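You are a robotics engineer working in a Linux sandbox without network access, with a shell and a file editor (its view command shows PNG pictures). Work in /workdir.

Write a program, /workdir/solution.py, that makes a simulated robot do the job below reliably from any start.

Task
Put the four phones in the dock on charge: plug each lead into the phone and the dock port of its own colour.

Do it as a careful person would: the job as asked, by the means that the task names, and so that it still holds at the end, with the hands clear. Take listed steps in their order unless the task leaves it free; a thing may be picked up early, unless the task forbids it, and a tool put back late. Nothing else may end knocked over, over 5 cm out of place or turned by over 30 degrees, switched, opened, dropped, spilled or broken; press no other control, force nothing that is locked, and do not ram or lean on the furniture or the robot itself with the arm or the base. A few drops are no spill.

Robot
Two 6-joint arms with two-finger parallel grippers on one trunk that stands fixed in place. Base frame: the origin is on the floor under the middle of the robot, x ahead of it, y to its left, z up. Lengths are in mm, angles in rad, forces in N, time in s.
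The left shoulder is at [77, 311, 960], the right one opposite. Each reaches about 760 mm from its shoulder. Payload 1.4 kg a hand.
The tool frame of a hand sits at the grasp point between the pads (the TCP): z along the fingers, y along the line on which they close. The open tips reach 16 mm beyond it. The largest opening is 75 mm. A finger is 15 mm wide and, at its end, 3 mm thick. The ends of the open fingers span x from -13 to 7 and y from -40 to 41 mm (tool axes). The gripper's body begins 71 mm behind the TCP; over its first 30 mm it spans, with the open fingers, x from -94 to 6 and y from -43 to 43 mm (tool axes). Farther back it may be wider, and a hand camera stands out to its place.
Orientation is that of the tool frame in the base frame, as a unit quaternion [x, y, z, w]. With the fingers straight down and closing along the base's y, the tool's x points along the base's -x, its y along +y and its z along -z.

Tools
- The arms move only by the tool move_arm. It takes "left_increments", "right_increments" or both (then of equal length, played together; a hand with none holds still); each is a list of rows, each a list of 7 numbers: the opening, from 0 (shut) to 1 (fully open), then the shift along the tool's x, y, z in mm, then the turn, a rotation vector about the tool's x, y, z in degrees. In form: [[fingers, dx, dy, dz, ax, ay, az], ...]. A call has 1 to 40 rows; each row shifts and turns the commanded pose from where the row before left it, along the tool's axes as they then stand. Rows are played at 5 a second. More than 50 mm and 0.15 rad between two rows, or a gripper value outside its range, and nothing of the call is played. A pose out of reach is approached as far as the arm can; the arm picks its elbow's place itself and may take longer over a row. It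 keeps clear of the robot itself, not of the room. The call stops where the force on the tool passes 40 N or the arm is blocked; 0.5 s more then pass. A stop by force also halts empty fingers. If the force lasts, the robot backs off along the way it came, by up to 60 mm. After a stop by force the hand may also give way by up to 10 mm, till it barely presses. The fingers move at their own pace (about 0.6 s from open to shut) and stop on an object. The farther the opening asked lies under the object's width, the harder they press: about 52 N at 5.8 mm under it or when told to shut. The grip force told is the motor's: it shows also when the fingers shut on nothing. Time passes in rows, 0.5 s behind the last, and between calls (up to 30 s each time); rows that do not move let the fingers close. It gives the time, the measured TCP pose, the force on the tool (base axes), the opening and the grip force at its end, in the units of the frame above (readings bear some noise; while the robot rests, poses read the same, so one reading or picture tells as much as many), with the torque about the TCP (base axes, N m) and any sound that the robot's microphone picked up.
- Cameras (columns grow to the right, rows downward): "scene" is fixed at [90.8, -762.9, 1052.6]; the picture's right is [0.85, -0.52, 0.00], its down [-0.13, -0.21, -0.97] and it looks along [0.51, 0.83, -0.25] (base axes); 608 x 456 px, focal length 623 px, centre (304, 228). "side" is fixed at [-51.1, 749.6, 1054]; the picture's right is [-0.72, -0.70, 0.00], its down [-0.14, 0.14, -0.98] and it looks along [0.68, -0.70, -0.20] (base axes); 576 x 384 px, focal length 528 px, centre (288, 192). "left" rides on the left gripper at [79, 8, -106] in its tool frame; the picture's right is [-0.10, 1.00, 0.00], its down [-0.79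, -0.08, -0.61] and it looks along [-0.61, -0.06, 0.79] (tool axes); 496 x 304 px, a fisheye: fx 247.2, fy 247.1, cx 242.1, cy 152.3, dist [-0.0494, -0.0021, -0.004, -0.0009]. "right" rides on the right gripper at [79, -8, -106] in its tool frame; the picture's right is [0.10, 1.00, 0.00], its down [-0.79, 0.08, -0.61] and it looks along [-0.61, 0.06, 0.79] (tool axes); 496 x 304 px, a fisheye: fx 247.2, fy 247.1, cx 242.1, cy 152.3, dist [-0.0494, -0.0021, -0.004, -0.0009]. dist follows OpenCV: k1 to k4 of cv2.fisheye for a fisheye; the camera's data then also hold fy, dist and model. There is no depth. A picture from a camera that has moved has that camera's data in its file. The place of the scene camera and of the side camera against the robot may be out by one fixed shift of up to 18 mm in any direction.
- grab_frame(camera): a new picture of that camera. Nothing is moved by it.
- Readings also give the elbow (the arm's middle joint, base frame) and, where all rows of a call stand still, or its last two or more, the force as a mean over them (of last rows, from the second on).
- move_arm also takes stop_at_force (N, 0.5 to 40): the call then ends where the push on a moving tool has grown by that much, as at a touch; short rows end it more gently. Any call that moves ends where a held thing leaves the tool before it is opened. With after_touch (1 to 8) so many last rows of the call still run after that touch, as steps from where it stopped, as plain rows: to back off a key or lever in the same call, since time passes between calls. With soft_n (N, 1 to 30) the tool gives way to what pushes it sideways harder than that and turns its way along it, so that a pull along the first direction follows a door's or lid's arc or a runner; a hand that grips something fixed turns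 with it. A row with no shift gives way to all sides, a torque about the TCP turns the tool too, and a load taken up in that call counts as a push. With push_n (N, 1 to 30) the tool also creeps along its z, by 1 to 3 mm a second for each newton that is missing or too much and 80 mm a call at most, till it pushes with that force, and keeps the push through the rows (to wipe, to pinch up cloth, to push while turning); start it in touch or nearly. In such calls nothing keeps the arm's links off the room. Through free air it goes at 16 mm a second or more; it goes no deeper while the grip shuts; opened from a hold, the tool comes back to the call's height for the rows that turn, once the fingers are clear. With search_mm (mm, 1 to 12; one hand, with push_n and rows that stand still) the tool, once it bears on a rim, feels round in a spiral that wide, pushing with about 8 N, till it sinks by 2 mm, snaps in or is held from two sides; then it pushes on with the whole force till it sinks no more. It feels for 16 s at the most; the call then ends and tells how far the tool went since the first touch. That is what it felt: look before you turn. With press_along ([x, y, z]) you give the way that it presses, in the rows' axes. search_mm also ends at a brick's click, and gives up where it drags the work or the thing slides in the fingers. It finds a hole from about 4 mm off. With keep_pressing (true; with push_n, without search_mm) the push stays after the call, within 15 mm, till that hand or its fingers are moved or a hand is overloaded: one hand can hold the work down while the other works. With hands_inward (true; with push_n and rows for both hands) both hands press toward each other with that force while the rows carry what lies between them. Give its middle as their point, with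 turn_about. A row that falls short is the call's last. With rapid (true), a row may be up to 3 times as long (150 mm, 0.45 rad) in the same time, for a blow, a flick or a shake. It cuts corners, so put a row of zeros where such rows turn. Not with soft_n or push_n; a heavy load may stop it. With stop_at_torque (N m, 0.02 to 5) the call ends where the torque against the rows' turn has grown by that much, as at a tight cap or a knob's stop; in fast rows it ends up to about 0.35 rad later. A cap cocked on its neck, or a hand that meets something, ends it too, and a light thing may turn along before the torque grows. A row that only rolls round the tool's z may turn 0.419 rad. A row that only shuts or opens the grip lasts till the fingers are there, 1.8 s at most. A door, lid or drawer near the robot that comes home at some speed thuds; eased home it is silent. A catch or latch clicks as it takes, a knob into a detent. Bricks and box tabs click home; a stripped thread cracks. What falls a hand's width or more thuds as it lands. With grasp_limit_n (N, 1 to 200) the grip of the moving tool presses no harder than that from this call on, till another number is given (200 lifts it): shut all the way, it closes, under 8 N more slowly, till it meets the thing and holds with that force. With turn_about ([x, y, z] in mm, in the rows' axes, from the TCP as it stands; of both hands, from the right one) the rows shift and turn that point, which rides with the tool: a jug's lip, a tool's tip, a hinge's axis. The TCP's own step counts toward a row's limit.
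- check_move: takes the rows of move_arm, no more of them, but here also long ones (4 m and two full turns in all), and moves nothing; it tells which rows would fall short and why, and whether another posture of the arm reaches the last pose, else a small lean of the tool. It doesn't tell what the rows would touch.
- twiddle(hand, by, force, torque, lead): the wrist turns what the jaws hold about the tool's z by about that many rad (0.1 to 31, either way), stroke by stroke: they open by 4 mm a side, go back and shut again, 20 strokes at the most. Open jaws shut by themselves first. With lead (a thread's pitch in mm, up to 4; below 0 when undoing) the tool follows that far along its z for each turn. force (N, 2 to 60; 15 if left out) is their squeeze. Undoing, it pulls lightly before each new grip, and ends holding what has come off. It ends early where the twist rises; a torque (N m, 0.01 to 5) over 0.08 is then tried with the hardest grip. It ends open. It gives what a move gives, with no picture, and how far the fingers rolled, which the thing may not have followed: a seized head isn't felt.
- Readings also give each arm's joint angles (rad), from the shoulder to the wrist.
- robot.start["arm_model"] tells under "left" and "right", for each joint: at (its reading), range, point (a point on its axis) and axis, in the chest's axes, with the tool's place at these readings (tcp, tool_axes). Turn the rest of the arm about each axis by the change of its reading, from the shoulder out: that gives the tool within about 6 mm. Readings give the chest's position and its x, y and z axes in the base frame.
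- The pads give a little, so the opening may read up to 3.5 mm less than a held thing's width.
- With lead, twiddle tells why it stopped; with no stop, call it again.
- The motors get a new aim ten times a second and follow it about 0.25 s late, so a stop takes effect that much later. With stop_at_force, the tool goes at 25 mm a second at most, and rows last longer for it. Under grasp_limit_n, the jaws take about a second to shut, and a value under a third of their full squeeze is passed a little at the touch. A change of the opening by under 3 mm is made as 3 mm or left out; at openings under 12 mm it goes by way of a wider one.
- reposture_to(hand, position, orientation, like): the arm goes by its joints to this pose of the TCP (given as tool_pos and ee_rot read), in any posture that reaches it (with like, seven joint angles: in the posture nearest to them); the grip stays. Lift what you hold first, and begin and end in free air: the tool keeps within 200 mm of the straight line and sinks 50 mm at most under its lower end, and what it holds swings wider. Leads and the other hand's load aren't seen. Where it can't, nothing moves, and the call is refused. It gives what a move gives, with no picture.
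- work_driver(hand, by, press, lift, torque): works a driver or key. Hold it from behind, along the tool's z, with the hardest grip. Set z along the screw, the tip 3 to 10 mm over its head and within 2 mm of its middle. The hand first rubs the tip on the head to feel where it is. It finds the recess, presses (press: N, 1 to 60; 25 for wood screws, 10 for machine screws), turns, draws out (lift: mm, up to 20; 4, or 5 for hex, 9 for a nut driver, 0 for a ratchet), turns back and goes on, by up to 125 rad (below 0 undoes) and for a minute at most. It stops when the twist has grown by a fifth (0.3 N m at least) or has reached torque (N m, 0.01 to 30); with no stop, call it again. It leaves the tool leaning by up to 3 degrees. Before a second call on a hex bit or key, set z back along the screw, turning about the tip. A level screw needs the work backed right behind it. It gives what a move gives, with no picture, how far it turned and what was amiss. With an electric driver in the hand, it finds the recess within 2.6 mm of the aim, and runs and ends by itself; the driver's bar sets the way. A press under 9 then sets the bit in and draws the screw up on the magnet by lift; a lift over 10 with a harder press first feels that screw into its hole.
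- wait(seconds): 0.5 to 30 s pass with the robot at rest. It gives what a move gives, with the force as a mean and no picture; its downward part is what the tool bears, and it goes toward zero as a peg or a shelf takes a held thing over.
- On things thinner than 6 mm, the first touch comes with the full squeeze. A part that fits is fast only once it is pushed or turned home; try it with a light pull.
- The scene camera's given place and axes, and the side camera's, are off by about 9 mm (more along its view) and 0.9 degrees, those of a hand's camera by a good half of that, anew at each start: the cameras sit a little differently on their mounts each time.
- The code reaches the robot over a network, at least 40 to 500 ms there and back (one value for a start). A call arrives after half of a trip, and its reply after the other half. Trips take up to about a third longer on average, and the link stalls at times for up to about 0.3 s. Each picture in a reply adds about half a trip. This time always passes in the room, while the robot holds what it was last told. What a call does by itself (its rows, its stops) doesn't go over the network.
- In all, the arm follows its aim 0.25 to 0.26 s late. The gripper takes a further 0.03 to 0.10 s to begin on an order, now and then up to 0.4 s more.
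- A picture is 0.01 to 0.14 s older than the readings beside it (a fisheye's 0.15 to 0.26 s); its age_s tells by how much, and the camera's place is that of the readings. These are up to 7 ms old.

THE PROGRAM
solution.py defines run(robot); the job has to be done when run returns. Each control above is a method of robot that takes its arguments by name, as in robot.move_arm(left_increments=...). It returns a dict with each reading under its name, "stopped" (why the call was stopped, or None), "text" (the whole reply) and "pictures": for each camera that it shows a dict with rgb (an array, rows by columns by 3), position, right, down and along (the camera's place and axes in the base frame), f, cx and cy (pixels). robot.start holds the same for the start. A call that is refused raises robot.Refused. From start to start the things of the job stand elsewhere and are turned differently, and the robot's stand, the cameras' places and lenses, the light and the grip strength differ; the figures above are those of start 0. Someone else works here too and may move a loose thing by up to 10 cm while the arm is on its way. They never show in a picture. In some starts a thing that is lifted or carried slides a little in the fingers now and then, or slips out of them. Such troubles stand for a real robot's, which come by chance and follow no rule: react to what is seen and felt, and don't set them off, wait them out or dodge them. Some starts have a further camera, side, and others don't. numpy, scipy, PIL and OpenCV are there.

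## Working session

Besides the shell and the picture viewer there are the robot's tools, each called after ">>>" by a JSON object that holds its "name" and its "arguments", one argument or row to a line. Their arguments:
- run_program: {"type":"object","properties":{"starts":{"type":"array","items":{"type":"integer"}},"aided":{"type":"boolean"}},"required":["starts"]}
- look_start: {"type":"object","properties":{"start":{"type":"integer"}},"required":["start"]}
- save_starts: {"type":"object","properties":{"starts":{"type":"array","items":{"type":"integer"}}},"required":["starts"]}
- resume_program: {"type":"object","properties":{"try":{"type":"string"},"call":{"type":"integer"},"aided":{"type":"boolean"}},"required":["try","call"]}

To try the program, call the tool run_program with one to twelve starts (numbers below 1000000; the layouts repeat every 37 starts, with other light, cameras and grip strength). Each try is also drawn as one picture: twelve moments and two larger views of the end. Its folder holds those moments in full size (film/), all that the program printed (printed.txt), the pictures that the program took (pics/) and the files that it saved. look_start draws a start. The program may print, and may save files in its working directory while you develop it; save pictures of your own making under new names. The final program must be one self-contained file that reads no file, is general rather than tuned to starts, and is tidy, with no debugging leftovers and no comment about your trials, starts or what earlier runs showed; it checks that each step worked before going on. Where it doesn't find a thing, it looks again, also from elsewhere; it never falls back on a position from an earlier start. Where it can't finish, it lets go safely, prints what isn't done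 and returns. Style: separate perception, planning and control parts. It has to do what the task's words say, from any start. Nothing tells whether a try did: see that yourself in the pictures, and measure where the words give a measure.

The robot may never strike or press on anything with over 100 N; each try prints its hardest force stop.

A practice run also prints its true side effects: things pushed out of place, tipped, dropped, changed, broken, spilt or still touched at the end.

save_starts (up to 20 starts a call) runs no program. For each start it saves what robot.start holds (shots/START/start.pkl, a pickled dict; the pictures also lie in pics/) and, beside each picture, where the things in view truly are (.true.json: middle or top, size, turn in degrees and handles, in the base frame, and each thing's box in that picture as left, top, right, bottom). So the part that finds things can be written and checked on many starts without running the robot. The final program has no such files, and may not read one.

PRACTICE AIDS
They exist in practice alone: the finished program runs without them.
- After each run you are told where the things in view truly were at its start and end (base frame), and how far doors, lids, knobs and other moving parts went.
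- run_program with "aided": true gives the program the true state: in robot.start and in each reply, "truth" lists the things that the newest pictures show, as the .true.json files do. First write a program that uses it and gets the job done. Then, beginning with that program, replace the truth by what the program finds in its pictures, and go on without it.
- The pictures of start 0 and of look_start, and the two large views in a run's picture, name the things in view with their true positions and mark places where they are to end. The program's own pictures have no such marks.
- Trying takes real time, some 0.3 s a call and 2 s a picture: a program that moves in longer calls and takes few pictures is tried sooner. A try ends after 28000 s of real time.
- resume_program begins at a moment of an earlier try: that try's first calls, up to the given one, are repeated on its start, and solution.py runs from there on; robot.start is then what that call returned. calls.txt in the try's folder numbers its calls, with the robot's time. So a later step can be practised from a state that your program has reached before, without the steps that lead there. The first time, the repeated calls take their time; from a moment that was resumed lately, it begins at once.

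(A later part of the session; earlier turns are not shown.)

```bash
cd /workdir; grep -v "look \|plugs \|touch\|grip " runs/018_start10/out.txt | sed 's/array//g' | cut -c1-200 | head -150
```

```text
20 located left [420.1  -1.8 720.1   2.7  -0.1   0.2   0.2   1.8   0.   -2.1] [-1.7  1.6 17.7]
40 located right [413.5   2.2 718.6   2.3  -0.    0.4   0.6   1.8  -2.1   3.7] [ 1.7 -0.2  2.5]
== connect 1 t 25
frozen job042 at call 42
56 picked wide w 14.8 [-0.8  0.  -0.  -0.2  0.   0. ] [0.86]
   57 carry [([127., 295.,  22.]), ([127., 295.,  22.]), ([-23., 250.,  22.]), ([-23., 123.,  22.]), ([-23., 123.,  22.])]
64 hold [ 66.5 -84.   46.1  -0.4  -9.3  -0.3] [ 1.5  0.5 29. ]
   65 in hand [-0.4 -1.4  3. ] (([-34., 124.,  20.]), 0, 91)
   77 lined up [-1.7  0.5  0.1  0.1 -0.  -0.2] (164, 0.88) [-0.1  0.8 -2. ] (([-22.,  82.,  22.]), 1, 93)
       79 tip [ 0.   0.7  0.   0.1 -0.2  0.8] F [-4.5  2.3 -0.9] (([-21.,  83.,  22.]), 1, 90)
       81 tip [ 1.4  0.3  0.1  0.3 -0.1  0.4] F [-5.1 -2.5 -2.6] (([-20.,  82.,  22.]), 1, 90)
       83 tip [ 3.   0.2  0.1  0.4  0.1 -0.2] F [-9.2 -4.3 -8.3] (([-18.,  82.,  22.]), 1, 90)
       85 tip [ 3.4  0.3  0.4  0.5  0.5 -0.1] F [-13.6  -0.4  -8.9] (([-18.,  82.,  22.]), 1, 89)
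       86 heard: snap
   87 pushed True [-3.1  1.7  4.2] (([-13.,  82.,  23.]), 0, 87)
96 seated wide purple 0.3 [0.59, 0.38, 0.29] {'wide': (([-13.,  83.,  23.]), 0, 87), 'slim': (([-53., 158.,   4.]), 64, 90)}
113 picked slim w 11.8 [-1.4  0.  -0.1 -0.2  0.3  0. ] [0.88]
   114 carry [([-48., 168.,  42.]), ([-21.,  41.,  42.]), ([-21.,  41.,  35.])]
122 hold [  64.7 -166.    46.5   -0.2   -8.8    0.4] [ 1.1  0.2 28. ]
   123 in hand [0. 0. 0.] (([-32.,  45.,  34.]), 0, 91)
   130 lined up [-2.3 -0.1  0.3  0.1 -0.  -0.1] (233, 0.82) [-1.4  1.3 -0.9] (([-21.,  41.,  50.]), 0, 92)
       132 tip [-0.1  0.3  0.5 -0.   0.2 -0. ] F [-1.9 -1.9 -0.5] (([-19.,  41.,  51.]), 0, 91)
       134 tip [0.7 0.6 0.6 0.1 0.3 0.1] F [-8.8 -1.7 -0.2] (([-18.,  42.,  51.]), 0, 91)
       136 tip [1.9 0.5 0.5 0.5 0.2 0.1] F [-10.3  -3.2  -1.3] (([-17.,  41.,  51.]), 1, 91)
       137 heard: snap
   138 pushed True [-1.4  1.9  2.5] (([-13.,  42.,  51.]), 0, 91)
147 seated slim purple 0.2 [0.88, 0.59, 0.38] {'wide': (([-13.,  82.,  22.]), 1, 89), 'slim': (([-13.,  42.,  51.]), 0, 91)}
== connect 0 t 119
frozen job147 at call 147
165 picked wide w 14.8 [-1.8 -0.  -0.   0.2  0.1 -0. ] [0.77]
   166 carry [([125., 390.,  22.]), ([125., 390.,  22.]), ([-23., 250.,  22.]), ([-23., 205.,  22.]), ([-23., 205.,  22.])]
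173 hold [ 62.2  -4.6  43.3  32.6 -20.2   0.2] [ 0.5 -0.4 27.4]
   174 in hand [0. 0. 0.] (([-33., 205.,  22.]), 0, 91)
   179 lined up [-1.9 -0.4 -0.3 -0.1 -0.  -0.2] (97, 0.66) [ 0.9 -0.4 -0.5] (([-22., 164.,  22.]), 0, 91)
       181 tip [-0.4 -0.1 -0.1 -0.   0.1  0.2] F [-1.8 -1.2 -2.1] (([-21., 164.,  22.]), 0, 90)
       183 tip [ 2.9  0.3  0.3  0.4 -0.2  0.3] F [-7.5  0.3 -0.3] (([-19., 164.,  22.]), 0, 90)
   184 pushed False [1.8 0.  1. ] (([-21., 165.,  22.]), 0, 91)
   186 in hand [0. 0. 0.] (([-35., 207.,  21.]), 0, 90)
   194 lined up [-2.2  0.1  0.1 -0.   0.3  0.2] (105, 0.7) [ 0.   0.  -0.6] (([-23., 164.,  24.]), 0, 90)
       196 tip [-0.2 -0.9  0.1 -0.3 -0.2  0.5] F [-3.3  1.7 -0.1] (([-21., 164.,  24.]), 0, 90)
       198 tip [ 3.   0.3  0.5  0.3 -0.1  0.4] F [-7.1 -0.9 -6.4] (([-20., 164.,  23.]), 0, 88)
   199 pushed False [ 0.8 -0.3 -0.5] (([-22., 163.,  23.]), 1, 86)
   201 in hand [-0.3 -1.9  7. ] (([-37., 207.,  19.]), 0, 86)
   206 lined up [-0.8 -0.1  0.3  0.1 -0.3  0. ] (96, 0.66) [-4.   1.3  4.4] (([-21., 164.,  20.]), 1, 94)
       208 tip [ 3.   1.3  1.1  0.5 -0.6  0.4] F [-7.3  0.8  3.4] (([-19., 164.,  20.]), 1, 94)
   209 pushed False [-2.9  1.7  1.7] (([-20., 164.,  21.]), 1, 94)
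   211 in hand [-0.3 -1.9  7. ] (([-35., 206.,  20.]), 1, 86)
216 TROUBLE in sight_dock the dock is not where it was
225 put down [-40.6 165.    0.    0.1 -37.1  -0.2]
-- recover
260 picked wide w 14.8 [ 0.6  0.   0.1 -0.1 -0.3 -0. ] [0.6]
   261 carry [([-16., 164.,  22.]), ([-23., 205.,  22.]), ([-23., 205.,  22.])]
265 TROUBLE in sight_dock the dock is not where it was
274 put down [-46.9 206.    0.   -0.1 -29.2   0.2]
-- recover
   !! 310 stopped in row 2 (left hand): the force on the tool passed its limit at 46 N (the readings are from after the stop); the commanded pose is now the measured one []
-- recover
   !! 353 stopped in row 1 (left hand): the force on the tool passed its limit at 40 N (the readings are from after the stop); the commanded pose is now the measured one []
353 TROUBLE in pick_up the left arm was held up
-- recover
       356 heard: thud
390 picked slim w 11.8 [-0.4  0.  -0.1 -0.1  0.3  0. ] [0.64, 0.61]
   391 carry [([-42., 245.,  22.]), ([-21., 123.,  22.]), ([-21., 123.,  35.])]
399 hold [ 64.2 -84.4  47.    0.1  -8.9  -0.3] [ 0.2  0.1 27.5]
   400 in hand [0.4 0.1 4. ] (([-34., 126.,  32.]), 0, 91)
   420 lined up [-2.2  0.6  0.3  0.1  0.3  0.2] (183, 0.72) [ 0.6 -0.2  0.6] (([-20., 123.,  50.]), 0, 95)
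       422 tip [-0.7  0.5  0.3  0.3  0.  -0.1] F [-5.7  0.1 -1.5] (([-19., 123.,  50.]), 0, 96)
       424 tip [ 0.1  0.6  0.   0.4 -0.1  0.1] F [-10.7  -0.3  -2.6] (([-18., 124.,  50.]), 1, 96)
       426 tip [ 1.3  0.6 -0.   0.4 -0.2  0. ] F [-10.2  -2.   -2.1] (([-16., 124.,  50.]), 1, 96)
   427 pushed False [-1.6  0.3 -2.2] (([-17., 123.,  51.]), 1, 96)
   429 in hand [ 1.2  3.4 -5.5] (([-17., 123.,  45.]), 2, 106)
   443 lined up [-2.1 -0.2 -0.  -0.1 -0.  -0.3] (195, 0.75) [ 1.4 -0.6 -0.4] (([-21., 123.,  52.]), 0, 97)
       445 tip [-0.3 -1.3  1.2 -0.4 -0.   0.2] F [-4.1 -0.7 -1.1] (([-19., 122.,  53.]), 0, 97)
       447 tip [-0.3 -1.2  1.  -0.3  0.4 -0. ] F [-9.8 -2.6 -0.2] (([-19., 122.,  53.]), 0, 96)
       449 tip [-0.3 -1.   0.9 -0.1  0.5  0. ] F [-10.9  -4.2  -0.2] (([-19., 122.,  53.]), 0, 96)
   450 pushed False [ 2.  -1.1 -1.1] (([-20., 122.,  52.]), 0, 97)
   452 in hand [ 1.1  3.4 -6.5] (([-35., 126.,  33.]), 0, 101)
   459 lined up [-2.6  0.5 -0.6  0.2 -0.1  0.3] (194, 0.76) [-2.8  0.9 -0.2] (([-21., 123.,  48.]), 0, 96)
       461 tip [-0.1  0.7  0.6  0.2 -0.1  0.2] F [-3.8 -0.2 -1. ] (([-19., 124.,  49.]), 0, 96)
       463 tip [ 0.7  0.2  0.6  0.2  0.2 -0. ] F [-6.2 -0.5 -2.2] (([-18., 123.,  49.]), 0, 95)
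       465 tip [ 2.  -0.1  1.4  0.4  0.4 -0.3] F [-15.1  -0.5  -1.5] (([-17., 123.,  50.]), 0, 95)
       467 tip [ 2.9 -0.1  1.2  0.4  0.4 -0.4] F [-13.5  -3.3  -1.3] (([-16., 123.,  50.]), 0, 95)
       468 heard: snap
   469 pushed True [ 0.1 -1.3  4.6] (([-13., 123.,  49.]), 0, 95)
478 seated slim yellow 0.6 [0.73, 0.39, 0.27] {'wide': (([-36.,  85.,  13.]), -49, 63), 'slim': (([-13., 123.,  50.]), 0, 95)}
== connect 2 t 401
frozen job478 at call 478
501 picked slim w 11.8 [ 0.3 -0.  -0.1  0.5  0.4 -0. ] [0.82, 0.74]
   502 carry [([  85., -254.,   22.]), ([  85., -254.,   22.]), ([ -21., -250.,   22.]), ([-21., -41.,  22.]), ([-21., -41.,  35.])]
511 hold [ 67.1 165.9  50.4   0.1  -9.4   0.4] [-1.4 -0.3 26.3]
   512 in hand [0. 0. 0.] (([-30., -38.,  32.]), 0, 90)
   534 lined up [-2.   0.1 -0.7 -0.   0.3 -0.1] (199, 0.7) [-5.1 -1.7  2.1] (([-19., -41.,  50.]), 0, 93)
       536 tip [-1.1 -0.5 -0.6  0.2  0.5 -0.3] F [-7.2 -0.9 -1.4] (([-19., -42.,  50.]), 0, 93)
       538 tip [ 0.3 -1.   0.2  0.2  0.1  0.1] F [-8.2  3.8 -2.7] (([-18., -42.,  51.]), 0, 93)
       540 tip [ 0.8 -1.1 -0.   0.3  0.4 -0.1] F [-15.7  -0.6  -2.4] (([-17., -42.,  51.]), 0, 93)
   541 pushed False [-3.3 -2.2  0.5] (([-18., -42.,  50.]), 0, 93)
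   543 in hand [ 0.8  3.4 -8. ] (([-20., -42.,  46.]), -1, 105)
   560 lined up [-2.8 -0.1 -0.7 -0.  -0.1 -0. ] (206, 0.71) [ 2.4  1.7 -0.8] (([-22., -41.,  51.]), 0, 95)
       562 tip [-0.5  1.4  2.3  0.4  0.1 -0.1] F [-6.1 -2.7 -0.6] (([-20., -40.,  54.]), 0, 95)
       564 tip [-0.4  1.2  1.5  0.3  0.3  0.1] F [-7.4  3.5 -0.2] (([-20., -40.,  54.]), 0, 95)
       566 tip [-0.4  1.   1.4  0.2  0.7  0.2] F [-14.7  -0.7  -1.3] (([-20., -40.,  54.]), 0, 94)
   567 pushed False [0.1 0.6 0.4] (([-22., -41.,  52.]), 0, 95)
   569 in hand [ 0.8  3.4 -8. ] (([-30., -38.,  38.]), 0, 102)
   578 lined up [-2.6  0.  -0.4  0.1  0.2  0.2] (203, 0.71) [-0.3 -0.6 -0.3] (([-22., -41.,  48.]), 0, 95)
       580 tip [ 0.1  0.4  0.5 -0.  -0.1  0.1] F [-3.5  2.6 -0.3] (([-19., -40.,  49.]), 0, 95)
       582 tip [ 0.8  0.3  0.8 -0.1  0.5 -0.2] F [-7.4  0.9 -1.3] (([-19., -40.,  50.]), 0, 95)
       584 tip [ 2.5  0.1  1.  -0.2  0.2 -0.5] F [-14.4  -0.9  -0.9] (([-17., -41.,  50.]), 0, 95)
       586 tip [ 3.1 -0.1  0.7 -0.2  0.3 -0.4] F [-11.9   2.8   0.3] (([-16., -41.,  49.]), 0, 95)
       587 heard: snap
   588 pushed True [-0.3  0.8  3.1] (([-13., -41.,  50.]), 0, 95)
597 seated slim green 0.5 [0.84, 0.38, 0.31] {'wide': (([ -61., -110.,    4.]), -73, 90), 'slim': (([-13., -41.,  50.]), 0, 93)}
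612 picked wide w 14.8 [-0.9  0.  -0.1 -0.   0.2  0. ] [0.66]
   613 carry [([ -58., -122.,   22.]), ([ -23., -123.,   22.]), ([ -23., -123.,   22.])]
621 hold [66.3 85.8 45.6  0.3 -9.6  0.9] [ 1.9 -1.5 29.7]
   622 in hand [0. 0. 0.] (([ -33., -121.,   23.]), -1, 91)
   630 lined up [-1.8 -0.4  0.2  0.1 -0.2  0. ] (129, 0.69) [-0.9 -0.1  0.3] (([-24., -83.,  22.]), 0, 91)
       632 tip [ 0.  -0.2  0.1 -0.3 -0.2 -0.3] F [-4.7 -2.5 -1.2] (([-22., -82.,  22.]), -1, 91)
       634 tip [ 1.4  0.   0.2 -0.4  0.  -0.4] F [-6.9 -0.7 -3.6] (([-21., -82.,  22.]), -1, 91)
       636 tip [ 2.6  0.2  0.3 -0.6  0.2 -0.3] F [-12.7  -1.8  -4.8] (([-20., -82.,  22.]), -1, 91)
       638 tip [ 3.5  0.1  0.3 -0.5  0.2 -0.1] F [-14.8  -1.6  -4. ] (([-19., -82.,  22.]), -1, 91)
       639 heard: snap
   640 pushed True [-2.5 -0.6  2.2] (([-14., -82.,  22.]), 0, 89)
649 seated wide green 0.1 [0.47, 0.21, 0.26] {'wide': (([-14., -82.,  22.]), 0, 89), 'slim': (([-13., -41.,  50.]), 0, 92)}
== connect 3 t 574
frozen job649 at call 649
665 picked wide w 14.8 [-1.6  0.  -0.  -0.   0.   0. ] [0.74]
   666 carry [([ 116., -296.,   22.]), ([ 116., -296.,   22.]), ([ -23., -250.,   22.]), ([ -23., -205.,   22.]), ([ -23., -205.,   22.])]
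670 TROUBLE in sight_dock the dock is not where it was
680 put down [ -41.6 -202.2    0.    -0.   -30.1    0.1]
-- recover
707 picked slim w 11.8 [-2.  -0.   0.2  0.1 -0.8  0. ] [0.79]
   708 carry [([  45., -320.,   22.]), ([  45., -320.,   22.]), ([ -21., -250.,   22.]), ([ -21., -123.,   22.]), ([ -21., -123.,   35.])]
716 hold [66.  84.6 48.3 -0.1 -9.2  0.9] [-1.8  1.5 25. ]
717 TROUBLE in sight_dock the dock is not where it was
726 put down [ -34.7 -120.7    0.     0.2  -29.    -0.4]
-- recover
759 picked slim w 11.8 [ 0.9 -0.   0.2  0.4 -0.7  0. ] [0.7, 0.88]
   760 carry [([ -18., -118.,   22.]), ([ -21., -123.,   22.]), ([ -21., -123.,   35.])]
768 hold [65.7 85.5 47.1 -0.1 -9.2  0.9] [-1.4  1.  28.1]
769 TROUBLE in sight_dock the dock is not where it was
778 put down [ -38.2 -120.7    0.     0.4  -29.2   -0.3]
-- recover
803 picked slim w 11.8 [-1.4  0.   0.1 -0.1 -0.4 -0. ] [0.82]
   804 carry [([ -17., -120.,   22.]), ([ -21., -123.,   22.]), ([ -21., -123.,   35.])]
811 hold [66.  85.8 45.6  0.1 -9.2  0.7] [ 1.1 -0.3 29. ]
812 TROUBLE in sight_dock the dock is not where it was
821 put down [ -35.2 -121.7    0.     0.   -29.6   -0. ]
-- recover
853 picked slim w 11.8 [-0.1  0.   0.  -0.  -0.1 -0. ] [0.79, 0.82]
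   854 carry [([ -18., -121.,   22.]), ([ -21., -123.,   22.]), ([ -21., -123.,   35.])]
```

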